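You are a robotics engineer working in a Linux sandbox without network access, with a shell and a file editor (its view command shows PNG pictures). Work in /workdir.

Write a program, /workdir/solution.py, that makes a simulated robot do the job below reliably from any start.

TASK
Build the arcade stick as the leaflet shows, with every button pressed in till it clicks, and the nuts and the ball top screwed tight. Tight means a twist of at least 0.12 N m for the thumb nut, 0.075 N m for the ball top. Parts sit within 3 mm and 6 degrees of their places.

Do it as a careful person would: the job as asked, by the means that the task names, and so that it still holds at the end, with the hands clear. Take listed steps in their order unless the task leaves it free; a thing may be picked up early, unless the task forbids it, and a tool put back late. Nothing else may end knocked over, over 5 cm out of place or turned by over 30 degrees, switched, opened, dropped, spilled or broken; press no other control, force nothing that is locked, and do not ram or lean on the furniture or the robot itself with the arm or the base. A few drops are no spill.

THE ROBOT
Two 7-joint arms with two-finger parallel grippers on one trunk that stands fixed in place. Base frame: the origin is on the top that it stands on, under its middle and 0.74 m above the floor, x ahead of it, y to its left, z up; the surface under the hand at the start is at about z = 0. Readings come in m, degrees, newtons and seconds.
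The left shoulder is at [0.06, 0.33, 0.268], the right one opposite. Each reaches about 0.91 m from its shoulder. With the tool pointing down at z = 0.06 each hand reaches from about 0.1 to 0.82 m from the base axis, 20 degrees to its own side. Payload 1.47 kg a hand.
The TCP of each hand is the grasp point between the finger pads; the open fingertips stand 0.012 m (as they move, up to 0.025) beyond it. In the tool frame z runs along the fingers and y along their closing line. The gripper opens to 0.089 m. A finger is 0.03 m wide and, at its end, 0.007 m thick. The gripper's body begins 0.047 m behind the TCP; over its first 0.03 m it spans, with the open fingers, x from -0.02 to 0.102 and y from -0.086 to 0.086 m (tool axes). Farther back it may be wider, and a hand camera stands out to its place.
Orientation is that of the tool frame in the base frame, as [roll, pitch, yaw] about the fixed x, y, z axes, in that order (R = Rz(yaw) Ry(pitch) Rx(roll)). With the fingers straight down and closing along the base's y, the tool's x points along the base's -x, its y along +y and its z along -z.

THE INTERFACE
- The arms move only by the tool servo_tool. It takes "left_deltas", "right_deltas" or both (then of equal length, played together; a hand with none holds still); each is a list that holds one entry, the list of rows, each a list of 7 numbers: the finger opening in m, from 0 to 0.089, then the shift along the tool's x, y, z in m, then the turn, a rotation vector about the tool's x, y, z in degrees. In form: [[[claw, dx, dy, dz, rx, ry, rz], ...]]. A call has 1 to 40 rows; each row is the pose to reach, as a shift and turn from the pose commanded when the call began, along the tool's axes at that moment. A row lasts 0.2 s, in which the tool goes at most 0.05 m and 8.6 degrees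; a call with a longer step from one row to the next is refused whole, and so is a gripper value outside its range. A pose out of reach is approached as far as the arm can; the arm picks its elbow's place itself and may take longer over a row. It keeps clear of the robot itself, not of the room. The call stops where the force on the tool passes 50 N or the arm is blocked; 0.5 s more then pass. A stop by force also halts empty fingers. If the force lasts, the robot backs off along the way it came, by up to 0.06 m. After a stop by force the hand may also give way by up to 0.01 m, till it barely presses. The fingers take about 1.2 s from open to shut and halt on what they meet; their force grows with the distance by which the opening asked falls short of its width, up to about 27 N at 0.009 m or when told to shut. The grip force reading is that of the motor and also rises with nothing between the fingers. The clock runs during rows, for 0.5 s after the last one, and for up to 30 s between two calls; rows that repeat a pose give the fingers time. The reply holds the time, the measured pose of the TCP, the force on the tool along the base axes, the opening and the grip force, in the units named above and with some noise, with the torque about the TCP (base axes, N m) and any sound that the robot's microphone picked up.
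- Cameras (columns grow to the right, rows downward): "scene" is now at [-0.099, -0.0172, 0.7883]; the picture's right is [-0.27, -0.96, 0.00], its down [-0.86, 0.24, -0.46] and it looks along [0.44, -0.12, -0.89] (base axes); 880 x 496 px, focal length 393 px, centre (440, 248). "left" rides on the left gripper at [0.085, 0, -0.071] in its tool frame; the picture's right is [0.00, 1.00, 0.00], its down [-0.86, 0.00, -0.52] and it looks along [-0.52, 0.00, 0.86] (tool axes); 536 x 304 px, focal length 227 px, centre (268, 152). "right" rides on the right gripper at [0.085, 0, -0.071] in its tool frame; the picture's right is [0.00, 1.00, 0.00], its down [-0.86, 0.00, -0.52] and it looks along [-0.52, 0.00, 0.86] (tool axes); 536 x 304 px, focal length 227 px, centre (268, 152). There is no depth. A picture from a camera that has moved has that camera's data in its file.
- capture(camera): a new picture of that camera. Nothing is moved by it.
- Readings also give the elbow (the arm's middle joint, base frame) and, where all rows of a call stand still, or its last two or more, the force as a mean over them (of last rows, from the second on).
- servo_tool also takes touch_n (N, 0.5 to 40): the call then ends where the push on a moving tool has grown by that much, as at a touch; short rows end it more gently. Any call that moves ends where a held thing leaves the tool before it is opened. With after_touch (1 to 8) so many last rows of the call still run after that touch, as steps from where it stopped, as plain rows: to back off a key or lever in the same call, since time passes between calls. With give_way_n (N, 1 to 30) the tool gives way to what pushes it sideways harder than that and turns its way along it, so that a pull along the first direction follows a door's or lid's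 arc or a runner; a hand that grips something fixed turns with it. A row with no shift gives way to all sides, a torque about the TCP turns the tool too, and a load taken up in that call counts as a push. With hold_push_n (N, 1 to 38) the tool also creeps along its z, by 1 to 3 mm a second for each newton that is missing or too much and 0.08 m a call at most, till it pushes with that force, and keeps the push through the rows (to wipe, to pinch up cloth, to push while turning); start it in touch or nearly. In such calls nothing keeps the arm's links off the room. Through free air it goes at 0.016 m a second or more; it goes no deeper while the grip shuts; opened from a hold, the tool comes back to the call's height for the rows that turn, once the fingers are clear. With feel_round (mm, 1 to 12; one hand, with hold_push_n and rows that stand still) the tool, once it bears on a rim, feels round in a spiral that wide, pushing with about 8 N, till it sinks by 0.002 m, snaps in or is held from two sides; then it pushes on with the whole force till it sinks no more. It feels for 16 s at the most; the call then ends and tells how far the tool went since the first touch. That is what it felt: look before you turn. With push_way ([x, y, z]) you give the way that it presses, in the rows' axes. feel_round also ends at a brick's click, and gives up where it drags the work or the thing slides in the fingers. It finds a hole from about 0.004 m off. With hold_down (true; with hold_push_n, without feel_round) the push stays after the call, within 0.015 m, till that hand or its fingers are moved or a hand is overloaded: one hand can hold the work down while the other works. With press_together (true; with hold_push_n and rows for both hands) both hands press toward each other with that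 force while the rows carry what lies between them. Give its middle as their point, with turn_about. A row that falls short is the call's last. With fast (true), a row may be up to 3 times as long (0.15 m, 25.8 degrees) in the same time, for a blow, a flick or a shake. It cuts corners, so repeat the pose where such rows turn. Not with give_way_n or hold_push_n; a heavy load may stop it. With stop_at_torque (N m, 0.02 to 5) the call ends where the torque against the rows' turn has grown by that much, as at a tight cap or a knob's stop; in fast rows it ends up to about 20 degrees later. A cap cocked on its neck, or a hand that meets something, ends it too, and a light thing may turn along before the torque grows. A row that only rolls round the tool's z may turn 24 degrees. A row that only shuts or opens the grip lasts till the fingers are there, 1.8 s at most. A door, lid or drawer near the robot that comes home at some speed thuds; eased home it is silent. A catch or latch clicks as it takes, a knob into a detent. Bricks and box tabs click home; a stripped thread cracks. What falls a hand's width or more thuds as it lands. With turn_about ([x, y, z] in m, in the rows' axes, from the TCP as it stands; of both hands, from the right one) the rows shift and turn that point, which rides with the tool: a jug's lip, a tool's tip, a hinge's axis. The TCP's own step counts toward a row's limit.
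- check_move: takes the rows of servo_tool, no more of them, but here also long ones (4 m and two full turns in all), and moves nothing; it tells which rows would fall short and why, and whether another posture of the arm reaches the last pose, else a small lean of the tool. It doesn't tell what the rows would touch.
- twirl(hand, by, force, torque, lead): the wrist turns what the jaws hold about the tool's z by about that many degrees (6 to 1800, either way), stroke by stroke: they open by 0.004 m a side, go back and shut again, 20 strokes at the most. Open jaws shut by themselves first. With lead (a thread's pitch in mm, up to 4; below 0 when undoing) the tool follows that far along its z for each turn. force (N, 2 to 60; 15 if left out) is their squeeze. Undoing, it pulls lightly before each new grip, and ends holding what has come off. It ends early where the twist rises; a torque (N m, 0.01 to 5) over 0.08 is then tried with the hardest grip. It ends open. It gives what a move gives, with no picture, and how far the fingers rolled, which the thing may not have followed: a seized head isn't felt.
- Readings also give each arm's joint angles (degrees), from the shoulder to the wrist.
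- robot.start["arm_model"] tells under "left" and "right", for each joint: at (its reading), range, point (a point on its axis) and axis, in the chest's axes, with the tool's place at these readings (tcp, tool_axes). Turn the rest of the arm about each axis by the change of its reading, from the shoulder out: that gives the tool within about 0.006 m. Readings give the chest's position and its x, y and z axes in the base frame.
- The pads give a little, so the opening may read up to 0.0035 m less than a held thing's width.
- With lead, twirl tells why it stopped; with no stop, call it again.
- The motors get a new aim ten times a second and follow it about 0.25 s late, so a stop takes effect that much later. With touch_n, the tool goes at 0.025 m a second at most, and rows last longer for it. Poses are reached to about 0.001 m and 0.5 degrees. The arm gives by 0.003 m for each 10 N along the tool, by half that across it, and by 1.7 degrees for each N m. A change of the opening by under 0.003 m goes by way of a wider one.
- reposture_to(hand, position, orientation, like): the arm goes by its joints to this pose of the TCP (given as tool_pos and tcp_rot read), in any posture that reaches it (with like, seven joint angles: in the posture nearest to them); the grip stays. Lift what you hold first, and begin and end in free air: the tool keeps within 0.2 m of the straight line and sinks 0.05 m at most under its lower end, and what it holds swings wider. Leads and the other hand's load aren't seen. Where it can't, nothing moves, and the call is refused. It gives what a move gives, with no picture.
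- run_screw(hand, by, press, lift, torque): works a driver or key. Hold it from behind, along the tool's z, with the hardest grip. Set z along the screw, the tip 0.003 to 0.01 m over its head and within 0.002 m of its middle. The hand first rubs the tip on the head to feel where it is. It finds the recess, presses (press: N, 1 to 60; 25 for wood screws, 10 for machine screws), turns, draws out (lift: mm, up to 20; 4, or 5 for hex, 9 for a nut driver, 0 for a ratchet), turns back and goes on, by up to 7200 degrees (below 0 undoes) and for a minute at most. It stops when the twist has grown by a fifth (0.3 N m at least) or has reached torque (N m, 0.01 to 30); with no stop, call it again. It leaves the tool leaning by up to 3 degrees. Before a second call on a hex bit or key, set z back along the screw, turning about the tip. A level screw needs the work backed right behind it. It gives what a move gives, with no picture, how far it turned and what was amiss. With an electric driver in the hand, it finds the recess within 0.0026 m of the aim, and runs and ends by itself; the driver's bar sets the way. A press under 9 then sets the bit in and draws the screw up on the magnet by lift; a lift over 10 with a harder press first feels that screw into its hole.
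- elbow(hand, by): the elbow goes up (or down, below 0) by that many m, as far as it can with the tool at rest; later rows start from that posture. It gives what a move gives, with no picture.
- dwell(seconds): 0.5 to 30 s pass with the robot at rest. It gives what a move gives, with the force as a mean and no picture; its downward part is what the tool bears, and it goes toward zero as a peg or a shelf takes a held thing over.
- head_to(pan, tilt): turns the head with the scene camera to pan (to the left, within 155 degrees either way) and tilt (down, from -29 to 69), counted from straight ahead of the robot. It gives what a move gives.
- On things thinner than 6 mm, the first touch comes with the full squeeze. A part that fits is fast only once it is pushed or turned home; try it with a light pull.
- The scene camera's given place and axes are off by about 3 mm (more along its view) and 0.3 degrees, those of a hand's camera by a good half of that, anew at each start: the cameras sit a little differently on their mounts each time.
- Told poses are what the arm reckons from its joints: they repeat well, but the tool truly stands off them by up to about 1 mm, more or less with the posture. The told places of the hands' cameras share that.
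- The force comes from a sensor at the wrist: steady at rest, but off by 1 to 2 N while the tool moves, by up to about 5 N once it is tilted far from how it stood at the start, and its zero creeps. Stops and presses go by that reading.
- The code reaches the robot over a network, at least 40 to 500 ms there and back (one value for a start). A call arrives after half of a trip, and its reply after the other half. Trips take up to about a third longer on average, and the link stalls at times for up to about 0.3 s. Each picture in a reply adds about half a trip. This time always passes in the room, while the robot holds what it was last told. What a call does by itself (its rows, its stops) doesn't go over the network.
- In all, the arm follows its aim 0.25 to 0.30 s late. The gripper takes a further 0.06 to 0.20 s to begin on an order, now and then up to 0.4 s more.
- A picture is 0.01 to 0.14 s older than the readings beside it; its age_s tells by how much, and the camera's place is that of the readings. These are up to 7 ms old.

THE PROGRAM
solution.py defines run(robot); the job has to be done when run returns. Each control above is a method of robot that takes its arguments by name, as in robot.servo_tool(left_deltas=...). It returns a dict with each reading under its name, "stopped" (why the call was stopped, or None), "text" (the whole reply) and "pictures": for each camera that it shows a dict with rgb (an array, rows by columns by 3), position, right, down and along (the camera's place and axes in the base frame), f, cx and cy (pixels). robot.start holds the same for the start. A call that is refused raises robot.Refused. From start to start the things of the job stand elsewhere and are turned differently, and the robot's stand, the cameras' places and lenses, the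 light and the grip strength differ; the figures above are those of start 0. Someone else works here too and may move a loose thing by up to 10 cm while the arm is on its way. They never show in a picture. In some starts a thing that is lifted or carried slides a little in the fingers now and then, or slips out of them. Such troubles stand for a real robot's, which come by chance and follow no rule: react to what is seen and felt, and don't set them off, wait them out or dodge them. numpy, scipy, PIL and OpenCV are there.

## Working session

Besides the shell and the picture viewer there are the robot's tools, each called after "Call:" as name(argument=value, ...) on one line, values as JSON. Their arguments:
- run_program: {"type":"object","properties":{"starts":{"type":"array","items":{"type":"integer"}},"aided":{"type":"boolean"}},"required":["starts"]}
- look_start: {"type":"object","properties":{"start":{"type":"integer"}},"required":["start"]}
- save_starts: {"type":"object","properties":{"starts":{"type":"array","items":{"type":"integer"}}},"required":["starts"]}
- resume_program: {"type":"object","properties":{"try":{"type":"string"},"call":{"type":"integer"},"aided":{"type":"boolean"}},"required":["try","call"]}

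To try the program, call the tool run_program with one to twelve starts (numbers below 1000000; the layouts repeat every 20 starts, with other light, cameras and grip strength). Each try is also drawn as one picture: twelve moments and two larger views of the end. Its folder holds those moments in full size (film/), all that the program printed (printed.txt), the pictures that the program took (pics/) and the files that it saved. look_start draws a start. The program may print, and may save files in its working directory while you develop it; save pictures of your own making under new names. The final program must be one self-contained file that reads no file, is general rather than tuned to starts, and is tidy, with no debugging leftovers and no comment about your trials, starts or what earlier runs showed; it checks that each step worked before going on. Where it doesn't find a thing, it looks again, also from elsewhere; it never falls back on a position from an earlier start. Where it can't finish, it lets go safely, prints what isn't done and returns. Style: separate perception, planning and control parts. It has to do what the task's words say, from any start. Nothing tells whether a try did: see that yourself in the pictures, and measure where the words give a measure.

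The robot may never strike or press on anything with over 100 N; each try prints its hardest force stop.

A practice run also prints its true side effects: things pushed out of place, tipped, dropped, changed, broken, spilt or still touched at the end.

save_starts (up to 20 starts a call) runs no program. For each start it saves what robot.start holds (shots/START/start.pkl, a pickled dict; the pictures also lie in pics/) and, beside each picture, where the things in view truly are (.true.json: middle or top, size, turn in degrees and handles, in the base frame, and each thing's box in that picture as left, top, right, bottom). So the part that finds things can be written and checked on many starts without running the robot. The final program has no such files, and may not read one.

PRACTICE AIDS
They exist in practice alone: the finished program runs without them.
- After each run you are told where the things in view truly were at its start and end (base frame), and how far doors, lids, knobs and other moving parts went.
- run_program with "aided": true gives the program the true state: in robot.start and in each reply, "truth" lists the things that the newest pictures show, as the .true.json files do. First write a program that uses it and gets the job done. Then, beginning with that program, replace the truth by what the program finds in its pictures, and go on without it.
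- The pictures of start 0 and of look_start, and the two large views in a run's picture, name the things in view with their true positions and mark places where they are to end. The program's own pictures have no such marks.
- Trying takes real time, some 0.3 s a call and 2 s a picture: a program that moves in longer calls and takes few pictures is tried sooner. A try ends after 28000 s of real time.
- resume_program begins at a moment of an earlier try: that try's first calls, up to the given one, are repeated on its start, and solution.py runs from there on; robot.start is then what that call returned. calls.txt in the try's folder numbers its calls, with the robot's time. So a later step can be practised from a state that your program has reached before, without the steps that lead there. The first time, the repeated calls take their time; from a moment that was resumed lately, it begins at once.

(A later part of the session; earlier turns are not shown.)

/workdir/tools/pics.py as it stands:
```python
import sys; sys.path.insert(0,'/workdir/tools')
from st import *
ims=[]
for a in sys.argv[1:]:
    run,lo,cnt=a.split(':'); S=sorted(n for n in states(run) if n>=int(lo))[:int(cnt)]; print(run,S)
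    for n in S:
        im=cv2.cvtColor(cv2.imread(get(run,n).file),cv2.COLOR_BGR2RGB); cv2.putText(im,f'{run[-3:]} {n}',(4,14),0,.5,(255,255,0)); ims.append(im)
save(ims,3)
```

```bash
cd /workdir; sed -n 1,135p src/grasps.py; for r in runs/047_* runs/048_* runs/039_* runs/038_*; do echo "== $r"; sed -n '/STEP dust/,/STEP ball/p' $r/log.txt | grep -E "grip|held|shaft|dab|left|sits|TROUBLE" | cut -c1-130 | awk '/dab/{n++; if(n>3) next} {print}' | head -14; done
```

```text
from planning import *
# ============================================================================
# Planning: grasps, seats and views
# ============================================================================

@dataclass
class Handling:
    """How a kind is held and put in. Heights of the part's foot are over the table.

    width: what the grip reads on it; contact: height of the grip over its foot; depth: how far the fingertips reach below that;
    meets: foot height where it first can bear on something; enters: foot height to lower it to; seat: foot height when done.
    """
    width: float
    contact: float
    depth: float
    meets: float
    enters: float
    seat: float
    play: float = 0.014


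HANDLING = {
    LEVER: Handling(0.052, 0.032, 0.007, 0.022, 0.008, 0.008),
    BOARD: Handling(0.040, 0.006, 0.004, 0.022, 0.013, 0.013),
    PANEL: Handling(0.0595, 0.003, 0.005, 0.063, 0.048, 0.048, play=0.0085),
    NUT: Handling(0.0195, 0.0105, 0.0065, 0.063, 0.056, 0.051),
    TEAL: Handling(0.0328, 0.022, 0.006, 0.051, 0.044, 0.030),
    ORANGE: Handling(0.0328, 0.022, 0.006, 0.051, 0.044, 0.030),
    WHITE: Handling(0.0268, 0.022, 0.006, 0.051, 0.044, 0.030),
    SLEEVE: Handling(0.0136, 0.030, 0.008, 0.091, 0.042, 0.042),
    WASHER: Handling(0.0375, 0.0012, 0.0032, 0.091, 0.0545, 0.051),
    BALL: Handling(0.0347, 0.0148, 0.0098, 0.091, 0.085, 0.082)}


LEANS = (-58, -53, -48, -35, -20, 20, 30, 36, 48)
DRAG = 0.07


def seat_at(kind, spot):
    """Where a part belongs, in the case's frame; `spot` is in mm."""
    return Pose([*np.array(spot) * MM, HANDLING[kind].seat])


def entry_to(kind, seat):
    """Where the fingers leave a part, before it is pressed or screwed home."""
    return seat.raised(HANDLING[kind].enters - HANDLING[kind].seat)


def fingers_at(point, R, width, depth, inset, floor):
    """The tool pose with axes R whose fingertips reach `depth` beyond `point` and stay above `floor`.

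    Leaning fingers hold the point `inset` below their middle line.
    """
    lower_edge = np.sign(np.round(-R[2, 0], 3))
    tool = Pose(point - R @ (lower_edge * inset, 0, fingertip(width) - depth), R)
    return tool.raised(max(floor - lowest_finger(tool, width), 0))


def lowest_finger(tool, width):
    return tool([(x, 0, fingertip(width)) for x in (-FINGER_HALF_WIDTH, FINGER_HALF_WIDTH)])[:, 2].min()


def pinch(kind, pose, heading, pitch, inset=0.0, floor=0.0, width=None):
    """The tool pose that grips an upright part from outside."""
    handling = HANDLING[kind]
    depth = min(handling.depth, 0.005) if pitch else handling.depth
    floor += min(0.0015, handling.contact - 0.003)
    return fingers_at(pose.raised(handling.contact).p, tool_down(heading, pitch), width or handling.width, depth, inset, floor)


def panel_pinch(pose, flipped, pitch):
    """The tool pose that dips a corner of each finger into a hole of the panel, to pinch the web between them."""
    back, front = WHITE_HOLES[0], ORANGE_HOLES[0]
    across = unit(back - front)
    middle = (back - 12.3 * across + front + 15.3 * across) / 2 * MM
    R = tool_down(bearing(across) - 90 + 180 * flipped, pitch if flipped else -pitch)
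    dip = min(HANDLING[PANEL].depth, pose((*middle, PANEL.height))[2] - 0.0003)
    across_tip, along_edge = 0.002 / np.sin(np.radians(pitch)), 0.002 / np.cos(np.radians(pitch))
    bearing_point = ((FINGER_HALF_WIDTH - across_tip) * (1 if flipped else -1), 0, fingertip(0.061) - along_edge)
    return pose @ Pose(np.r_[middle, PANEL.height - dip + 0.004] - R @ bearing_point, R)


def grasps(kind, pose, pitches=(0,), inset=0.0, floor=0.0, width=None):
    """Tool poses that take an upright part, with their costs."""
    if kind is PANEL:
        return [(panel_pinch(pose, flipped, pitch), (pitch - 30) / 4 + 6 * flipped) for flipped in (0, 1) for pitch in (30, 36, 42)]
    headings = pose.yaw + np.arange(0, 360, {LEVER: 90, BOARD: 180}.get(kind, 15))
    return [(pinch(kind, pose, heading, pitch, inset, floor, width), lean_cost(pitch)) for heading in headings for pitch in pitches]


def lean_cost(pitch):
    return abs(pitch) / 15 + (pitch < 0)


def closing_lines(kind, pose):
    """The ways to close the fingers on a part that lies any way: level lines, with the width and the point to grip at."""
    handling, axis = HANDLING[kind], pose.R[:, 2]
    waist = pose((0, 0, min(handling.contact, 0.022)))
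    if kind.symmetry:
        ways = [([pose.R[:, k]], 2 * kind.half[k], waist) for k in (0, 1)]
    elif kind is BALL or abs(axis[2]) > 0.95:
        ways = [(rot_z(np.arange(0, 180, 15))[:, 0], handling.width, waist)]
    else:
        ways = [([unit(np.cross(UP, axis))], handling.width, waist), ([axis], kind.height, pose((0, 0, kind.height / 2)))]
    return [(lines, width, point) for lines, width, point in ways if abs(lines[0][2]) < 0.35]


def righting_grasps(kind, pose, lines, width, point, off_middle):
    """Tool poses that take a fallen part, the cheaper the more upright it can be set down from them."""
    floor, options = corners(kind, pose)[:, 2].min() + 0.0015, []
    for line, side, pitch, aside in itertools.product(lines, (90, -90), (0, *LEANS), {0, off_middle, -off_middle}):
        tool = fingers_at(point + aside * np.cross(UP, line), tool_down(bearing(line) + side, pitch), width, 0.005, 0.004, floor)
        options.append((tool, lean_cost(pitch) + 300 * abs(aside) + footings(kind, tool, tool.inverse() @ pose)[0][1]))
    return options


@dataclass
class Manner:
    """A way to take a part: tool poses with costs, what the grip will read, and how much wider the fingers come down.

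    Unless the manner is `direct`, the part has to be set down and taken anew. The grip may read less by `leeway`.
    With a `pull`, the part is not gripped but dragged that far under the fingertips.
    """
    options: list
    width: float
    play: float
    cost: float = 0.0
    direct: bool = False
    leeway: float = 0.0
    pull: np.ndarray = None

    @property
    def least_cost(self):
        return self.cost + min(cost for _, cost in self.options)

== runs/047_start128
   grip 0.0359 [-1.17 -0.47 -0.02]
      held0 [-1.57 -0.18  0.  ] 0.7 slid [-1.4  -1.04  1.15] 0.83
   held [-0.23  1.56  0.01] [ 257.83 -121.43  130.  ] 0.1 lean 0.2 0.7 0.77 
   shaft [-0.12  0.6   0.  ] 0.59
   dab [0. 0. 0.] 25.5 [-0.06  0.86] 
   dab [1. 0. 0.] 25.9 [ 2.04 -0.44] 
   dab [0.5  0.87 0.  ] 0.3 [0.24 1.06] 
   left 0.3 [0.24 1.06] 
   sits dust washer [0.41 1.15] 0.98 0.61 colour 0.95
   sits dust washer [0.41 1.15] 0.98 0.61 colour 0.95
== runs/047_start129
== runs/047_start130
   grip 0.0371 [-0.01  0.47  0.28]
      held0 [ 0.13 -0.13  0.  ] 0.78 slid [ 0.26 -0.55  0.59] 0.82
   held [ 0.16 -0.09 -0.  ] [ 258.42 -321.35  130.8 ] -28.8 lean 0.0 0.78 0.8 
   shaft [-0.4  -0.08  0.  ] 0.58
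   dab [0. 0. 0.] 0.4 [-0.2   0.14] 
   left 0.4 [-0.2   0.14] 
   sits dust washer [-0.43 -0.44] 0.99 0.61 colour 0.95
   sits dust washer [-0.43 -0.44] 0.99 0.61 colour 0.95
== runs/047_start131
   grip 0.0356 [ 0.6  -0.1   0.38]
      held0 [-0.51 -0.75  0.  ] 0.78 slid [-1.09 -0.69  0.75] 0.81
   held [ 0.51 -0.75  0.  ] [ 259.58 -323.95  129.5 ] 14.9 lean 0.1 0.78 0.77 
   shaft [ 0.63 -0.58  0.  ] 0.51
   dab [0. 0. 0.] 25.4 [ 0.4  -0.07] 
   dab [1. 0. 0.] 25.5 [1.6  0.03] 
   dab [0.5  0.87 0.  ] -0.5 [-0.2   0.73] 
   left -0.5 [-0.2   0.73] 
   sits dust washer [0.84 0.28] 0.99 0.61 colour 0.99
   sits dust washer [0.84 0.28] 0.99 0.61 colour 0.99
== runs/047_start132
   grip 0.0369 [-0.94 -0.54 -0.52]
      held0 [-1.15 -0.87  0.  ] 0.74 slid [-0.89 -1.8   1.27] 0.85
   held [0.54 1.34 0.  ] [257.54 -71.5  130.1 ] 0.0 lean 0.1 0.74 0.78 
   shaft [-0.96 -0.38  0.  ] 0.58
   dab [0. 0. 0.] 25.3 [0.46 0.32] 
   dab [1. 0. 0.] 25.1 [ 1.86 -0.48] 
   dab [0.5  0.87 0.  ] 25.4 [1.16 0.92] 
      held0 [-0.01 -0.36  0.  ] 0.55 slid [-0.66  3.11 -4.56] 0.65
   held [ 1.79 -0.35 -0.8 ] [259.06 -73.63 131.2 ] 0.6 lean 5.3 0.85 0.75 
TROUBLE the dust washer hangs askew in the fingers 653
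   sits dust washer [0. 0.] 0.0 0.61 colour 0.21
   sits dust washer [0. 0.] 0.01 0.61 colour 0.18
   grip 0.0353 [0.51 0.63 3.28]
      held0 [-1.21  0.71  0.  ] 0.72 slid [-0.95 -0.37  1.51] 0.81
== runs/047_start133
   grip 0.0352 [-0.72 -0.19 -0.62]
      held0 [0.44 0.3  0.  ] 0.79 slid [-0.15  0.2   0.75] 0.81
   held [-0.5   0.18 -0.  ] [ 259.37 -218.43  130.1 ] 29.8 lean 0.3 0.79 0.76 
   shaft [ 0.64 -0.81  0.  ] 0.48
   dab [0. 0. 0.] 25.7 [0.5  0.27] 
   dab [1. 0. 0.] 25.9 [ 1.9  -0.13] 
   dab [0.5  0.87 0.  ] 25.7 [1.3  1.07] 
      held0 [ 0.03 -0.21  0.  ] 0.81 slid [-0.36 -0.29  0.49] 0.81
   held [ 0.03 -0.21  0.  ] [ 260.79 -220.92  130.3 ] 29.6 lean 0.3 0.81 0.75 
   shaft [ 0.79 -0.93  0.  ] 0.54
   left 0.3 [0.04 0.02] 
   sits dust washer [ 1.08 -1.07] 0.99 0.61 colour 0.98
   sits dust washer [ 1.08 -1.07] 0.99 0.61 colour 0.98
== runs/047_start134
   grip 0.0375 [-0.49  0.13  0.48]
      held0 [ 1.11 -0.16  0.  ] 0.78 slid [ 0.37 -0.57  1.04] 0.82
   held [-0.88 -0.69 -0.01] [258.96 -22.87 130.1 ] 29.9 lean 0.2 0.78 0.81 
   shaft [0.51 0.03 0.  ] 0.51
   dab [0. 0. 0.] 24.7 [0.34 0.35] 
   dab [1. 0. 0.] -0.2 [ 0.64 -0.55] 
   left -0.2 [ 0.64 -0.55] 
   sits dust washer [ 0.24 -0.45] 0.99 0.61 colour 0.98
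   sits dust washer [ 0.24 -0.45] 0.99 0.61 colour 0.98
== runs/047_start135
   grip 0.0376 [-0.49  0.33  0.68]
      held0 [ 0.45 -0.46  0.  ] 0.68 slid [ 0.88 -1.07  1.06] 0.75
   held [ 0.62 -0.17 -0.  ] [ 261.09 -321.28  129.6 ] -15.7 lean 0.2 0.68 0.82 
   shaft [-0.    0.45  0.  ] 0.61
   dab [0. 0. 0.] -0.1 [-0.16 -0.4 ] 
   left -0.1 [-0.16 -0.4 ] 
   sits dust washer [0.57 0.31] 0.98 0.61 colour 0.94
   sits dust washer [0.57 0.31] 0.98 0.61 colour 0.94
== runs/047_start136
   grip 0.0367 [ 0.44 -0.2   0.08]
      held0 [-0.19 -0.61  0.  ] 0.8 slid [ 0.07 -1.42  1.05] 0.87
   held [0.54 0.34 0.  ] [ 261.04 -223.46  130.  ] -29.6 lean 0.1 0.8 0.8 
   shaft [-1.44 -0.43  0.  ] 0.53
   dab [0. 0. 0.] -0.0 [-0.28 -0.7 ] 
   left -0.0 [-0.28 -0.7 ] 
   sits dust washer [-1.46 -1.3 ] 0.98 0.63 colour 0.96
   sits dust washer [-1.46 -1.3 ] 0.98 0.63 colour 0.96
== runs/047_start137
   grip 0.038 [ 0.08  0.02 -0.12]
      held0 [-0.11 -0.14  0.  ] 0.75 slid [ 0.07 -0.71  0.8 ] 0.78
   held [ 0.1   0.14 -0.  ] [ 258.77 -121.6   129.9 ] -14.6 lean 0.2 0.75 0.83 
   shaft [ 0.76 -0.06  0.  ] 0.6
   dab [0. 0. 0.] 25.6 [0.47 0.46] 
   dab [1. 0. 0.] 25.7 [ 1.57 -0.74] 
   dab [0.5  0.87 0.  ] 25.4 [-0.43  1.06] 
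   left -0.2 [-0.73 -0.94] 
   sits dust washer [ 0.36 -0.78] 0.99 0.61 colour 0.96
   sits dust washer [ 0.36 -0.78] 0.99 0.61 colour 0.96
== runs/047_start138
   grip 0.0359 [-0.19  0.   -0.02]
      held0 [0.14 0.25 0.  ] 0.77 slid [ 0.48  0.36 -0.41] 0.79
   held [-0.21  0.2   0.  ] [ 258.61 -219.97  129.8 ] 15.5 lean 0.1 0.77 0.77 
   shaft [-0.46 -1.04  0.  ] 0.46
   dab [0. 0. 0.] -0.3 [0.31 0.01] 
   left -0.3 [0.31 0.01] 
   sits dust washer [-0.08 -1.4 ] 0.95 0.62 colour 0.99
   sits dust washer [-0.08 -1.4 ] 0.95 0.62 colour 0.99
== runs/047_start139
   grip 0.038 [ 0.57 -0.3   0.18]
      held0 [ 0.29 -0.4   0.  ] 0.79 slid [-0.08 -0.67  0.56] 0.8
   held [-0.05 -0.5  -0.  ] [259.03 -23.22 129.7 ] 60.3 lean 0.1 0.79 0.82 
   shaft [-0.08  0.5   0.  ] 0.51
   dab [0. 0. 0.] 24.6 [-0.77 -0.05] 
   dab [1. 0. 0.] 0.3 [0.63 0.45] 
   left 0.3 [0.63 0.45] 
   sits dust washer [-0.52  0.98] 0.95 0.61 colour 0.98
   sits dust washer [-0.52  0.98] 0.95 0.61 colour 0.98
== runs/048_start140
   grip 0.0352 [ 0.06 -0.71  0.08]
      held0 [ 0.41 -0.66  0.  ] 0.79 slid [ 0.56 -1.19  0.65] 0.81
   held [ 0.75 -0.23 -0.  ] [257.78 -25.47 130.2 ] -0.1 lean 0.2 0.79 0.75 
   shaft [-0.31  0.05  0.  ] 0.6
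   dab [0. 0. 0.] -0.1 [-0.27 -0.32] 
   left -0.1 [-0.27 -0.32] 
   sits dust washer [-1.05 -0.67] 0.98 0.61 colour 0.94
   sits dust washer [-1.05 -0.67] 0.98 0.61 colour 0.94
== runs/048_start141
   grip 0.0352 [ 0.02 -0.36  0.18]
      held0 [0.19 0.11 0.  ] 0.66 slid [ 0.57 -0.99  1.6 ] 0.77
   held [-0.05 -0.21 -0.  ] [ 258.58 -121.97  130.  ] 0.0 lean 0.1 0.66 0.76 
   shaft [-0.09  0.95  0.  ] 0.59
   dab [0. 0. 0.] -0.1 [0.82 0.18] 
   left -0.1 [0.82 0.18] 
   sits dust washer [0.3  0.83] 0.99 0.61 colour 0.96
   sits dust washer [0.3  0.83] 0.99 0.61 colour 0.96
== runs/048_start142
   grip 0.0376 [-0.25  0.26 -0.12]
      held0 [-0.01  0.41  0.  ] 0.81 slid [-0.05  0.42  0.05] 0.81
   held [ 0.    0.41 -0.  ] [ 258.67 -320.51  129.7 ] 15.3 lean 0.1 0.81 0.81 
   shaft [ 1.58 -0.19  0.  ] 0.45
   dab [0. 0. 0.] 25.4 [0.09 0.63] 
   dab [1. 0. 0.] 25.3 [1.59 0.23] 
   dab [0.5  0.87 0.  ] 25.4 [0.69 1.13] 
   left -0.4 [-0.91  0.03] 
   sits dust washer [ 0.8  -0.43] 0.98 0.61 colour 0.99
   sits dust washer [ 0.8  -0.43] 0.98 0.61 colour 0.99
== runs/048_start143
   grip 0.0356 [-0.44 -0.05 -0.22]
      held0 [ 0.57 -0.21  0.  ] 0.83 slid [ 0.75 -0.5   0.42] 0.85
   held [ 0.47 -0.38 -0.  ] [ 258.85 -321.49  130.3 ] 150.6 lean 0.1 0.83 0.77 
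   shaft [ 0.04 -0.09  0.  ] 0.56
   dab [0. 0. 0.] -0.4 [0.22 0.09] 
   left -0.4 [0.22 0.09] 
   sits dust washer [0.32 0.04] 0.97 0.61 colour 0.96
   sits dust washer [0.32 0.04] 0.97 0.61 colour 0.96
== runs/048_start144
   grip 0.0376 [-0.33 -0.16  0.78]
      held0 [-0.4   3.86  0.  ] 0.61 slid [-0.51  1.97  2.41] 0.8
   held [-1.99  0.46 -2.41] [ 256.   -221.42  132.41] 1.0 lean 0.2 0.8 0.78 
   shaft [-0.19  0.36  0.  ] 0.57
   dab [0. 0. 0.] 1.1 [ 0.34 -0.14] 
   left 1.1 [ 0.34 -0.14] 
   sits dust washer [-0.22  1.04] 0.99 0.6 colour 0.96
   sits dust washer [-0.22  1.04] 0.99 0.6 colour 0.96
== runs/048_start145
   grip 0.0367 [-0.32  0.4  -0.62]
      held0 [-0.03  0.72  0.  ] 0.78 slid [ 0.51  0.7  -0.59] 0.8
   held [0.02 0.72 0.  ] [ 258.96 -222.4   130.2 ] 0.6 lean 0.2 0.78 0.79 
   shaft [ 0.47 -0.57  0.  ] 0.5
   dab [0. 0. 0.] 0.1 [ 0.08 -0.09] 
   left 0.1 [ 0.08 -0.09] 
   sits dust washer [ 0.6  -1.17] 0.97 0.62 colour 0.99
   sits dust washer [ 0.6  -1.17] 0.97 0.62 colour 0.99
== runs/048_start146
   grip 0.0372 [-0.81 -0.07  0.18]
      held0 [-0.78 -1.18  0.  ] 0.78 slid [-0.41 -1.5   0.6 ] 0.79
   held [ 0.3   1.38 -0.  ] [ 256.47 -324.59  130.2 ] 14.2 lean 0.2 0.78 0.8 
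   shaft [-0.03  0.03  0.  ] 0.57
   dab [0. 0. 0.] 25.4 [1.19 0.02] 
   dab [1. 0. 0.] 25.4 [ 2.09 -0.08] 
   dab [0.5  0.87 0.  ] 25.3 [0.69 1.12] 
   left 0.4 [-0.31  0.72] 
   sits dust washer [-0.65  0.37] 0.98 0.61 colour 0.96
   sits dust washer [-0.65  0.37] 0.98 0.61 colour 0.96
== runs/048_start147
== runs/048_start148
   grip 0.0352 [-0.34  0.67  0.38]
      held0 [-1.73  4.19  0.  ] 0.56 slid [-0.79  1.46  3.91] 0.8
   held [-1.61  0.36 -3.92] [ 258.86 -118.64  133.71] 0.6 lean 0.1 0.8 0.73 
   shaft [-1.02 -0.64  0.  ] 0.6
   dab [0. 0. 0.] 24.5 [0.58 1.  ] 
   dab [1. 0. 0.] 24.8 [ 1.08 -0.2 ] 
   dab [0.5  0.87 0.  ] 24.3 [0.28 0.8 ] 
      held0 [0.28 0.12 0.  ] 0.78 slid [0.31 0.05 0.08] 0.78
   held [-0.04 -0.3  -0.  ] [ 258.81 -122.63  134.11] 0.2 lean 0.4 0.78 0.73 
   shaft [-0.42 -0.69  0.  ] 0.56
      held0 [-0.06  0.05  0.  ] 0.76 slid [-0.01 -0.05  0.13] 0.78
   held [-0.06  0.04 -0.  ] [ 259.88 -121.98  133.71] 0.2 lean 0.4 0.76 0.72 
   shaft [-0.26 -0.69  0.  ] 0.57
   left 3.5 [0.24 0.41] 
== runs/048_start149
   grip 0.0364 [ 0.05 -1.17  0.28]
      held0 [ 0.13 -0.64  0.  ] 0.78 slid [ 0.52 -1.01  0.67] 0.8
   held [ 0.55  0.35 -0.  ] [ 260.19 -324.26  130.1 ] -0.3 lean 0.0 0.78 0.79 
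   shaft [-0.44  0.57  0.  ] 0.58
   dab [0. 0. 0.] 25.3 [ 0.53 -0.7 ] 
   dab [1. 0. 0.] 25.0 [ 0.73 -0.3 ] 
   dab [0.5  0.87 0.  ] 25.5 [1.53 0.7 ] 
      held0 [-0.03 -0.26  0.  ] 0.69 slid [ 0.89 -1.12  1.73] 0.78
   held [0.16 0.2  0.  ] [ 260.94 -324.77  129.7 ] 0.1 lean 0.3 0.69 0.78 
   shaft [-0.27  0.71  0.  ] 0.55
   left 0.1 [-0.08 -0.04] 
   sits dust washer [-0.51  0.75] 0.98 0.61 colour 0.97
   sits dust washer [-0.51  0.75] 0.98 0.61 colour 0.97
== runs/048_start150
   grip 0.0351 [-0.41  0.33  0.38]
      held0 [-1.35  0.8   0.  ] 0.75 slid [-1.06  0.35  0.69] 0.76
   held [-1.37  0.77  0.  ] [ 257.78 -319.38  130.3 ] 135.3 lean 0.0 0.75 0.76 
   shaft [-1.46 -1.03  0.  ] 0.59
   dab [0. 0. 0.] 0.3 [-0.12  0.12] 
   left 0.3 [-0.12  0.12] 
   sits dust washer [-1.08 -0.96] 0.98 0.61 colour 0.95
   sits dust washer [-1.08 -0.96] 0.98 0.61 colour 0.95
== runs/048_start151
   grip 0.0373 [ 0.92 -0.48 -0.32]
      held0 [-0.13 -0.27  0.  ] 0.8 slid [-0.18 -0.24  0.05] 0.81
   held [ 0.05 -0.29  0.  ] [ 257.84 -321.68  130.4 ] 15.2 lean 0.1 0.8 0.8 
   shaft [ 0.11 -1.12  0.  ] 0.44
   dab [0. 0. 0.] 0.3 [-0.3   0.32] 
   left 0.3 [-0.3   0.32] 
   sits dust washer [ 0.25 -1.06] 0.94 0.6 colour 0.99
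   sits dust washer [ 0.25 -1.06] 0.94 0.6 colour 0.99
== runs/039_start114
   grip 0.0372 [ 0.04 -0.46  0.18]
      held0 [ 0.38 -0.78  0.  ] 0.82 slid [ 0.63 -0.61 -0.35] 0.83
   held [ 0.06 -0.87 -0.  ] [257.73 -23.65 130.3 ] 29.6 lean 0.1 0.82 0.81 
   shaft [ 0.3  -0.11  0.  ] 0.55
   dab [0. 0. 0.] 25.9 [-0.13 -0.3 ] 
   dab [1. 0. 0.] 26.0 [ 0.87 -0.6 ] 
   dab [0.5  0.87 0.  ] 28.1 [1.47 1.6 ] 
   left -0.2 [-1.03 -0.2 ] 
   sits dust washer [ 0.05 -0.23] 0.99 0.61 colour 0.98
   sits dust washer [ 0.05 -0.23] 0.99 0.61 colour 0.98
== runs/039_start95
   grip 0.0353 [-0.11  0.45  0.38]
      held0 [ 1.02 -0.52  0.  ] 0.78 slid [ 1.17 -0.97  0.6 ] 0.81
   held [ 0.78 -0.84 -0.  ] [ 261.04 -321.57  130.3 ] -14.3 lean 0.2 0.78 0.75 
   shaft [-0.91  0.27  0.  ] 0.59
   dab [0. 0. 0.] -0.1 [-0.4  -1.06] 
   left -0.1 [-0.4  -1.06] 
   sits dust washer [-0.9 -0.4] 0.99 0.61 colour 0.96
   sits dust washer [-0.9 -0.4] 0.99 0.61 colour 0.96
== runs/039_start96
   grip 0.0369 [0.15 0.28 0.38]
      held0 [ 0.45 -0.09  0.  ] 0.74 slid [ 0.75 -1.1   1.46] 0.85
   held [ 0.21 -0.41 -0.  ] [ 260.21 -221.85  129.4 ] -28.6 lean 0.2 0.74 0.81 
   shaft [-0.16 -0.25  0.  ] 0.56
   dab [0. 0. 0.] 0.1 [ 0.18 -0.31] 
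   left 0.1 [ 0.18 -0.31] 
   sits dust washer [ 0.79 -0.47] 0.99 0.6 colour 0.95
   sits dust washer [ 0.79 -0.47] 0.99 0.6 colour 0.95
== runs/039_start97
   grip 0.038 [-0.    0.46  0.18]
      held0 [-0.28 -1.14  0.  ] 0.81 slid [-0.21 -1.32  0.25] 0.82
   held [1.02 0.58 0.  ] [ 256.62 -124.62  130.3 ] -14.3 lean 0.1 0.81 0.82 
   shaft [-0.57 -0.3   0.  ] 0.59
   dab [0. 0. 0.] -0.3 [-0.17 -0.75] 
   left -0.3 [-0.17 -0.75] 
   sits dust washer [ 0.03 -0.69] 0.99 0.61 colour 0.96
   sits dust washer [ 0.03 -0.69] 0.99 0.61 colour 0.96
== runs/039_start98
   grip 0.0369 [-0.47 -0.29 -0.52]
      held0 [-0.53 -0.18  0.  ] 0.71 slid [-0.27 -1.24  1.47] 0.86
   held [0.03 0.56 0.  ] [ 257.14 -221.24  129.6 ] -14.3 lean 0.1 0.71 0.79 
   shaft [-0.01  0.25  0.  ] 0.6
   dab [0. 0. 0.] -0.3 [-0.72 -0.42] 
   left -0.3 [-0.72 -0.42] 
   sits dust washer [-0.85 -0.67] 0.96 0.61 colour 0.96
   sits dust washer [-0.85 -0.67] 0.96 0.61 colour 0.96
== runs/038_start91
   grip 0.0372 [0.41 0.11 0.68]
      held0 [0.3  0.72 0.  ] 0.78 slid [-0.4   0.72  0.9 ] 0.82
   held [-0.3   0.72 -0.  ] [ 260.84 -319.32  129.8 ] 30.2 lean 0.1 0.78 0.81 
   shaft [-0.11 -0.69  0.  ] 0.55
   dab [0. 0. 0.] 25.4 [-0.08 -0.78] 
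   dab [1. 0. 0.] 25.3 [ 0.92 -0.38] 
   dab [0.5  0.87 0.  ] 25.4 [1.22 0.82] 
   left 0.1 [-0.88  0.72] 
   sits dust washer [-0.94 -0.49] 0.99 0.61 colour 1.0
   sits dust washer [-0.94 -0.49] 0.99 0.61 colour 1.0
== runs/038_start92
   grip 0.0367 [-0.75 -0.04 -0.72]
      held0 [-0.45 -0.98  0.  ] 0.8 slid [-0.44 -1.06  0.1 ] 0.8
   held [ 0.83  0.68 -0.  ] [257.21 -69.99 129.8 ] -0.6 lean 0.3 0.8 0.78 
   shaft [-0.13 -0.3   0.  ] 0.55
   dab [0. 0. 0.] 25.7 [0.47 0.3 ] 
   dab [1. 0. 0.] 25.4 [ 1.07 -0.2 ] 
   dab [0.5  0.87 0.  ] 25.5 [0.57 1.2 ] 
   left 0.2 [-0.53 -1.1 ] 
   sits dust washer [-0.35 -1.1 ] 0.99 0.61 colour 0.96
   sits dust washer [-0.35 -1.1 ] 0.99 0.61 colour 0.96
== runs/038_start93
   grip 0.0353 [-0.2   0.35 -0.42]
      held0 [ 0.79 -0.38  0.  ] 0.79 slid [ 0.99 -1.11  0.97] 0.85
   held [ 0.57 -0.67 -0.  ] [ 260.36 -223.56  129.6 ] -15.4 lean 0.3 0.79 0.76 
   shaft [-0.48  0.14  0.  ] 0.57
   dab [0. 0. 0.] 0.4 [-0.02 -0.2 ] 
   left 0.4 [-0.02 -0.2 ] 
   sits dust washer [-0.61 -0.  ] 0.97 0.61 colour 0.96
   sits dust washer [-0.61 -0.  ] 0.97 0.61 colour 0.96
== runs/038_start94
```

```bash
cd /workdir; sed -n '/SEEK dust washer \[ 250.12/,$p' runs/048_start148/log.txt | grep -v picture | cut -c1-150 | head -90; sed -n 135,265p src/grasps.py; cat src/control.py
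```

```text
SEEK dust washer [ 250.12 -146.5 ] 799
   strays dust washer [(251, -151, 49, 0, 0.94, 0.81), (251, -151, 49, 0, 0.94, 0.81), (251, -151, 49, 0, 0.94, 0.81), (251, -151, 49, 0, 0.94, 0.81)]
   identify dust washer [ 250.32 -150.84   50.57] axis [-0.01 -0.03  1.  ] 1.7 0.92 0.76
    
 approach dust washer [ 250.32 -150.84   51.  ] leaning 30 4.7 0.0375 0.014 0.0 None
   fallen seen [0.2  0.47 0.  ] 0.63 1.0
   seen [ 250.52 -150.37   51.  ] 0.0 2.0 
   grip 0.0304 [1.21 3.28 4.06]
SEEK dust washer [ 251.83 -146.  ] 821
   strays dust washer [(252, -150, 49, 0, 0.9, 0.84), (252, -150, 49, 0, 0.9, 0.84), (252, -150, 49, 0, 0.9, 0.84), (252, -150, 49, 0, 0.9, 0.84)]
   identify dust washer [ 252.17 -149.57   50.6 ] axis [ 0.   -0.01  1.  ] 0.5 0.93 0.78
    
 approach dust washer [ 252.17 -149.57   51.  ] leaning 20 4.0 0.0375 0.014 0.0 None
   fallen seen [-0.16 -0.08  0.  ] 0.8 1.0
   seen [ 252.01 -149.65   51.  ] 0.0 2.0 
   grip 0.0288 [ 2.28 -0.41  4.68]
SEEK dust washer [ 254.79 -150.16] 843
   strays dust washer [(253, -145, 50, 1, 0.89, 0.87), (253, -145, 50, 1, 0.89, 0.87), (253, -145, 50, 1, 0.89, 0.87), (254, -145, 51, 1, 0.88, 0.86)]
   identify dust washer [ 253.88 -144.91   50.64] axis [ 0.01 -0.    1.  ] 0.4 0.89 0.81
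    
 approach dust washer [ 253.88 -144.91   51.  ]  0 3.1 0.0375 0.014 0.0 None
   fallen seen [ 0.24 -0.05  0.  ] 0.84 1.0
   seen [ 254.12 -144.95   51.  ] 0.0 2.0 
     # 862 servo_tool 1693.0 ['stopped in row 6 touch'] [-0.6  0.3  0.9]
   grip 0.0376 [0.08 0.55 2.98]
 hover dust washer 3.7 0.0
      held0 [-0.52  0.67  0.  ] 0.71 slid [-0.5   0.6   0.09] 0.71
   held [-0.78  0.32 -0.  ] [ 258.68 -119.83  129.9 ] -164.5 lean 0.1 0.71 0.85 
   case [ 265.3  -178.28] -89.54 0.92 0.37
   shaft [-0.48  0.    0.  ] 0.59
     # 868 servo_tool 1704.9 ['stopped in row 3 (right hand): the held thing left the tool'] [-0.2  0.   0.4]
TROUBLE the dust washer slipped out of the fingers 869
 hover dust washer 6.6 0.0
   case [ 265.38 -178.28] -89.53 0.83 0.37
   sits dust washer [0. 0.] 0.0 0.61 colour 0.15
   sits dust washer [0. 0.] 0.01 0.61 colour 0.14
SEEK dust washer [ 258.47 -121.21] 873
   strays dust washer [(208, -133, 49, 0, 0.96, 1.0), (208, -133, 49, 0, 0.93, 1.0), (208, -133, 49, 0, 0.91, 1.0)]
   identify dust washer [ 208.66 -133.26   50.68] axis [-0.   -0.01  1.  ] 0.7 0.94 1.0
    
 approach dust washer [ 208.66 -133.26   51.  ]  0 0.6 0.0375 0.014 0.0 None
   fallen seen [-0.01  0.22  0.  ] 0.9 1.0
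   seen [ 208.65 -133.05   51.  ] 0.0 2.0 
   grip 0.0376 [1.45 1.35 2.98]
 hover dust washer 4.0 0.0
     # 895 reposture_to 1752.9 ['stopped (right hand): the held thing left the tool'] [-0.7  0.1  0. ]
   posture off [ 43.4 -37.9   6.5 160.9   4.5  57.   15.3] [ 36. -32.  11. 158.   7.  54. 116.]
TROUBLE the dust washer slipped out of the fingers 896
 hover dust washer 7.3 0.0
   case [ 265.28 -178.18] -89.52 0.86 0.37
   sits dust washer [0. 0.] 0.01 0.61 colour 0.14
   sits dust washer [0. 0.] 0.0 0.61 colour 0.14
SEEK dust washer [ 231.47 -124.5 ] 900
   strays dust washer [(214, -114, 50, 0, 0.94, 1.0), (214, -114, 49, 1, 0.93, 1.0), (214, -114, 49, 1, 0.92, 1.0), (214, -114, 49, 1, 0.92, 1.0)]
   identify dust washer [ 214.93 -113.97   50.68] axis [-0.   -0.01  1.  ] 0.8 0.93 0.97
    
 approach dust washer [ 214.93 -113.97   51.  ]  0 0.5 0.0375 0.014 0.0 None
   fallen seen [0.06 0.48 0.  ] 0.9 1.0
   seen [ 214.99 -113.49   51.  ] 0.0 2.0 
   grip 0.038 [0.51 0.99 2.88]
 hover dust washer 3.9 0.0
      held0 [-1.2   0.52  0.  ] 0.75 slid [-1.25  0.69 -0.22] 0.74
   held [-0.82  1.01 -0.  ] [ 257.44 -120.22  130.2 ] 150.7 lean 0.1 0.75 0.85 
   case [ 265.15 -178.11] -89.6 0.91 0.37
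   shaft [-0.53 -0.16  0.  ] 0.54
     # 925 servo_tool 1807.5 ['stopped in row 2 (right hand): the held thing left the tool'] [-0.5 -0.1  0.2]
TROUBLE the dust washer slipped out of the fingers 926
 hover dust washer 6.6 0.0
   case [ 265.2 -178.2] -89.6 0.88 0.37
   sits dust washer [-1.21 -2.73] 0.12 0.67 colour 0.45
   sits dust washer [-1.25  0.33] 0.05 0.61 colour 0.45
SEEK dust washer [ 257.46 -120.36] 930
   strays dust washer [(283, -121, 49, 0, 0.9, 0.9), (283, -121, 50, 0, 0.89, 0.9), (283, -121, 49, 1, 0.86, 0.91), (283, -121, 49, 1, 0.83, 0.91)]
   identify dust washer [ 283.26 -120.73   50.59] axis [ 0.01 -0.    1.  ] 0.5 0.89 0.9
    
 approach dust washer [ 283.26 -120.73   51.  ]  0 0.7 0.0375 0.014 0.0 None
   fallen seen [0.11 0.16 0.  ] 0.9 1.0
   seen [ 283.37 -120.57   51.  ] 0.0 2.0 
   grip 0.0376 [0.83 0.27 2.88]
     # 951 servo_tool 1852.8 ['stopped in row 4 (right hand): the held thing left the tool'] [-0.5  0.   0.3]
TROUBLE the dust washer slipped out of the fingers 952


def manners(part, reluctance):
    """The ways to take the part, the cheapest first; leaning to take an upright one costs `reluctance` more."""
    kind, pose, handling = part.kind, part.pose, HANDLING[part.kind]
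    if kind is PANEL:
        return [Manner(grasps(kind, pose), handling.width, handling.play, direct=True)]
    if not part.standing:
        return [Manner(righting_grasps(kind, pose, lines, width, point, 0.01 * bool(kind.symmetry)), width, play, cost)
                for play, cost in ((handling.play, 0), (0.007, 4)) for lines, width, point in closing_lines(kind, pose)]
    floor = pose.p[2] * part.fallen
    ways = [Manner(grasps(kind, pose, floor=floor), handling.width, handling.play, direct=True),
            Manner(grasps(kind, pose, LEANS, 0.007, floor), handling.width, handling.play, reluctance),
            Manner(grasps(kind, pose, LEANS, -0.007, floor), handling.width, 0.008, reluctance + 5)]
    if kind is BOARD:
        lengthwise = grasps(kind, pose @ upright((0, 0, 0), 90), (0, *LEANS), 0.007, floor, 2 * kind.half[0])
        ways.append(Manner(lengthwise, 2 * kind.half[0], 0.01, reluctance + 5))
    return ways


def makeshifts(scene, part):
    """Ways to get a part out of a tight spot: a grip across it at any angle, or else a drag."""
    kind, points = part.kind, corners(part.kind, part.pose)
    if kind.symmetry:
        return drags(scene, part) if kind is BOARD else []
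    lines = rot_z(np.arange(0, 180, 15))[:, 0]
    width, narrowest = np.ptp(points @ lines.T, axis=0).max(), min(HANDLING[kind].width, max(kind.height, 0.013))
    options = righting_grasps(kind, part.pose, lines, width, (points.min(0) + points.max(0)) / 2, 0.007)
    return [Manner(options, width, play, leeway=width - narrowest) for play in (0.014, 0.007)] + drags(scene, part)


def drags(scene, part):
    """Ways to drag a part over the table into the open."""
    middle, headings = corners(part.kind, part.pose).mean(0), []
    for heading in range(0, 360, 30):
        room = room_at(scene, middle + np.outer(np.linspace(0, DRAG, 9), rot_z(heading)[:, 0]), part)
        if room[0] > 0 and room.min() > min(room[0], part.kind.reach) - 0.003:
            headings.append((100 - 500 * min(room[-1], 0.08), heading))
    return [Manner(drag_poses(part, heading), SHUT, 0.0, cost, pull=DRAG * rot_z(heading)[:, 0]) for cost, heading in sorted(headings)[:3]]


def drag_poses(part, heading):
    """Tool poses that bear on a part with the shut fingers, which lean the way that it is to go; with their costs.

    They had best bear on its rear end; from its middle they tip it over, which also brings it nearer.
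    """
    points, tips = corners(part.kind, part.pose), block((-15, 15), (-9, 9), (fingertip(SHUT) / MM,))
    contacts = [(outermost(points, UP, 0.0007) + 0.004 * rot_z(heading)[:, 0], 6)]
    for aside in (0, -45, 45):
        ahead = rot_z(heading + aside)[:, 0]
        contacts.append((outermost(points, UP - 0.6 * ahead, 0.0007) + 0.004 * ahead, 8 * bool(aside and part.turn_shows)))
    options = []
    for turn, lean, roll in itertools.product(range(-12, 15, 4), (30, 55), range(0, 360, 5)):
        R = tool_down(heading + turn, -lean) @ rot_z(roll)
        corner = R @ outermost(tips, -R[2], 0.002)
        options += [(Pose(contact - corner, R), cost + lean / 15) for contact, cost in contacts]
    return options


def outermost(points, direction, within):
    """The middle of those points that lie farthest in this direction."""
    return points[points @ direction > (points @ direction).max() - within].mean(0)


def footings(kind, taken, in_hand):
    """Tool poses that let the held part go on the table at the origin, with their costs; the best first.

    It is stood upright if the hand stays clear of the table for that; else it gets a quarter turn, or lies as it was `taken`.
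    """
    lay = taken @ in_hand
    turns = [unit(np.cross(lay.R[:, 2], UP)) * lay.tilt] + [angle * taken.R[:, 1] for angle in (0, 90, -90) if lay.tilt > 25]
    options = []
    for turn in turns:
        pose = Pose(R=rot_vec(turn) @ lay.R)
        tool = pose.raised(-corners(kind, pose)[:, 2].min()) @ in_hand.inverse()
        palm = (tool(PALM_SPHERES[:, :3])[:, 2] - PALM_SPHERES[:, 3]).min()
        fall, lean = max(-lowest_finger(tool, HANDLING[kind].width), 0.018 - palm, 0), 180 - tool.tilt
        if not turn.any() or lean < 59 and fall < 0.014 and not 1 < pose.tilt < 60:
            options.append((tool.raised(fall), pose.tilt / 5 + lean / 30 + 200 * fall))
    return sorted(options, key=lambda option: option[1]) or [(taken.shifted(-lay.p * (1, 1, 0)), 40.0)]


def placings(kind, target, in_hand):
    """Tool poses that bring the held part to `target`."""
    return [target @ Pose(R=rot_z(turn)) @ in_hand.inverse() for turn in np.arange(0, 360, kind.symmetry or 15)]


def with_view_of(scene, tools):
    """Costs for tool poses over the case: the camera sees the open case best from its rim, the panel from its middle."""
    off_middle = [norm((tool(CAMERA_IN_TOOL.p) - scene.case.p)[:2]) for tool in tools]
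    return [(tool, 15 * off if scene.closed else 50 * max(0.095 - off, 0)) for tool, off in zip(tools, off_middle)]


def room_at(scene, points, without=None):
    """How far these places on the table are from the nearest thing."""
    solids = scene.solids(without) + [solid_of(CASE, scene.case)]
    return np.min([scene.room.distance(points * (1, 1, 0))] + [solid.plan_distance(points) for solid in solids], 0)


def free_spots(scene, kind, near):
    """Yields places on the table where there is room to stand a part, with their costs; the best first."""
    points = table_grid(0.0)[::6, ::6].reshape(-1, 3)
    points = points[(points[:, 0] > 0.13) & (points[:, 0] < 0.47) & (points[:, 1] > scene.room.wall_y + 0.15)]
    points = points[(norm(points[:, :2] - ARM_FOOT.centre) > 0.26) & (room_at(scene, points) > kind.reach + 0.012)]
    cost = 150 * np.maximum(kind.reach + 0.04 - room_at(scene, points), 0) + 3 * norm((points - near)[:, :2])
    given = []
    for k in np.argsort(cost):
        if all(norm(points[k] - spot) > 0.05 for spot in given):
            given.append(points[k])
            yield points[k], cost[k]


def load_spheres(kind, in_hand):
    """Spheres (tool frame) round a held part."""
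    if kind is PANEL:
        spheres = [(x, y, 0.0015, 0.018) for x in np.linspace(-0.1, 0.1, 7) for y in np.linspace(-0.065, 0.065, 5)]
    else:
        spheres = [(0, 0, kind.height / 2, max(kind.reach, kind.height / 2))]
    spheres = np.array(spheres)
    return np.c_[in_hand(spheres[:, :3]), spheres[:, 3]]


def views(target, distance, aside=(0,), best_pitch=-31):
    """Tool poses from which the camera sees `target`, by one of the angles `aside` off its middle, with their costs."""
    options = []
    for heading, pitch, angle in itertools.product(range(0, 360, 30), (-46, -31, -15, 0), aside):
        R = tool_down(heading, pitch)
        camera = Pose(R=R) @ CAMERA_IN_TOOL
        cost = abs(pitch - best_pitch) / 10 + abs(angle) / 12 + abs(best_pitch) / 10 * abs(np.sin(np.radians(heading)))
        options.append((Pose(target - distance * camera.R @ rot_y(angle)[:, 2] - camera.p, R), cost))
    return options
from grasps import *
# ============================================================================
# Control: the arms
# ============================================================================

OUT_OF_REACH = 'the place is out of reach'


class Trouble(Exception):
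    """A step did not work out."""


class Arm:
    """One arm's moves. It keeps track of the commanded pose, which the rows are relative to."""

    def __init__(self, link, side):
        self.link = link
        self.side = side
        self.kin = Kinematics(link.robot.start['arm_model'][side], np.array(link.reply['chest position']))
        self.aim = self.pose
        self.opening = FULL_OPEN

    def reading(self, name):
        return np.array(self.link.reply[f'{self.side}_{name}'])

    @property
    def pose(self):
        return Pose(self.reading('tool_pos'), Rotation.from_euler('xyz', self.reading('tcp_rot'), degrees=True).as_matrix())

    @property
    def q(self):
        return self.reading('joint angles')

    @property
    def width(self):
        return float(self.reading('width'))

    @property
    def force(self):
        return self.reading('force')

    def spheres(self):
        centres, radii = self.kin.spheres(self.q, np.vstack([PALM_SPHERES, finger_spheres(self.width)]))
        return np.c_[centres, radii]

    def aim_for(self, pose):
        """The pose to command so that the tool comes to stand at `pose`, given how far it stands off its aim now."""
        return pose.shifted(self.aim.p - self.pose.p)

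    def call(self, name, **arguments):
        """Runs a control that leaves the tool wherever it ends."""
        reply = self.link.call(name, hand=self.side, **arguments)
        self.aim = self.pose
        return reply

    def play(self, poses, opening=None, **options):
        """Sends the tool through `poses`, one row each; returns why it stopped early, or None."""
        opening = self.opening if opening is None else float(np.clip(opening, 0, FULL_OPEN))
        back = self.aim.inverse()
        rows = [[opening, *map(float, back(p.p)), *map(float, turn_of(back.R @ p.R))] for p in poses]
        reply = self.link.call('servo_tool', **{f'{self.side}_deltas': [rows]}, **options)
        self.opening = opening
        short = 'out of reach' in reply['text'] and norm(self.pose.p - poses[-1].p) > 0.002
        stopped = reply['stopped'] or (OUT_OF_REACH if short else None)
        self.aim = self.pose if stopped or 'hold_push_n' in options else poses[-1]
        return stopped

    def line(self, start, goal, step):
        turn = turn_of(goal.R @ start.R.T)
        count = int(max(1, np.ceil(norm(goal.p - start.p) / step), np.ceil(norm(turn) / 8)))
        return [Pose(start.p + (goal.p - start.p) * t, rot_vec(turn * t) @ start.R) for t in np.arange(1, count + 1) / count]

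    def move(self, *goals, opening=None, step=0.04, rest=0, **options):
        """Straight moves through `goals`, followed by `rest` rows at rest."""
        poses = [self.aim]
        for goal in goals:
            poses += self.line(poses[-1], goal, step)
        return self.play(poses[1:] + poses[-1:] * rest, opening, **options)

    def shift(self, by, **options):
        return self.move(self.aim.shifted(np.asarray(by, float)), **options)

    def roll(self, degrees, lead=0.0, start=None):
        """Poses that turn the tool about its z and advance it by `lead` per turn; the first rows give the fingers time."""
        angles = np.r_[np.sign(degrees) * np.array([0.5, 1]), np.linspace(0, degrees, int(abs(degrees) / 23.5) + 2)[1:]]
        return [(start or self.aim) @ Pose((0, 0, lead * angle / 360), rot_z(angle)) for angle in angles]

    def grip(self, opening):
        return self.play([self.aim], opening)

    def reposture(self, q, pose=None):
        pose = self.kin.tool(q) if pose is None else pose
        reply = self.call('reposture_to', position=pose.p.tolist(), like=q.tolist(),
                          orientation=Rotation.from_matrix(pose.R).as_euler('xyz', degrees=True).tolist())
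        if not reply['stopped']:
            self.aim = pose
        return reply['stopped']


class Link:
    """The line to the robot; it remembers the newest readings."""

    def __init__(self, robot):
        self.robot = robot
        self.reply = robot.start
        self.clicks = 0

    def call(self, name, **arguments):
        self.reply = {**self.reply, **getattr(self.robot, name)(**arguments)}
        heard = [line for line in self.reply['text'].splitlines() if line.startswith('heard')]
        self.clicks += any('snap' in line or 'click' in line for line in heard)
        self.calls = getattr(self, 'calls', 0) + 1  # DEV
        if self.reply['time'] > TIME_CAP: raise SystemError('time cap')  # DEV
        extra = [l for l in self.reply['text'].split('\n') if not l.startswith(('left_', 'right_', 'chest', 'head', 'time', 'left j', 'right j', 'taken'))]  # DEV
        extra = [l.split('; the commanded')[0].replace('(right hand): the force on the tool changed by as much as was asked', 'touch') for l in extra]  # DEV
        if name != 'capture' and any(extra): log('     #', self.calls, name, self.reply['time'], extra, np.array(self.reply['right_force']))  # DEV
        return self.reply
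TIME_CAP = 2200  # DEV
def truth(worker, kind, pose):  # DEV
    things = [t for t in worker.link.reply.get('truth') or [] if t['name'].endswith(kind.name)]  # DEV
    if not things: return ''  # DEV
    t = min(things, key=lambda t: norm(np.array(t['centre'][:2]) - pose.p[:2]))  # DEV
    return f"TRUE {(np.array(t['centre']) * 1000).round().astype(int).tolist()} yaw {t.get('yaw')} tilt {t.get('tilt')} z {t.get('foot_top_z')}"  # DEV
def dump(worker, shot):  # DEV
    import pickle  # DEV
    state = dict(reply={k: v for k, v in worker.link.reply.items() if k not in ('pictures', 'text')}, correction=worker.correction, rest=worker.planner.rest_of_robot, spheres=worker.arm.spheres()[:len(worker.arm.kin.link_of)],  # DEV
                 case=worker.scene.case and (worker.scene.case.p, worker.scene.case.R), room=(worker.scene.room.wall_y, worker.scene.room.leaflets), load=worker.load and (worker.load.kind.name, worker.load.in_hand.p, worker.load.in_hand.R),  # DEV
                 mounted=[(k.name, s.p) for k, s in worker.scene.mounted], loose=[(p.kind.name, p.pose.p, p.pose.R, p.merit, p.grain, p.fallen) for p in worker.scene.loose], homes=[(k.name, p.p, p.R) for k, p in worker.scene.homes.items()], upset=[k.name for k in worker.scene.upset], truth=worker.link.reply.get('truth'))  # DEV
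    with open('states.pkl', 'ab') as out: pickle.dump((worker.link.calls, state), out)  # DEV
```

```bash
cd /workdir; python3 tools/pics.py 048_start148:604:1 048_start148:745:2 048_start148:772:2 048_start148:794:1
```

```text
048_start148 [604]
048_start148 [745, 755]
048_start148 [772, 781]
048_start148 [794]
```

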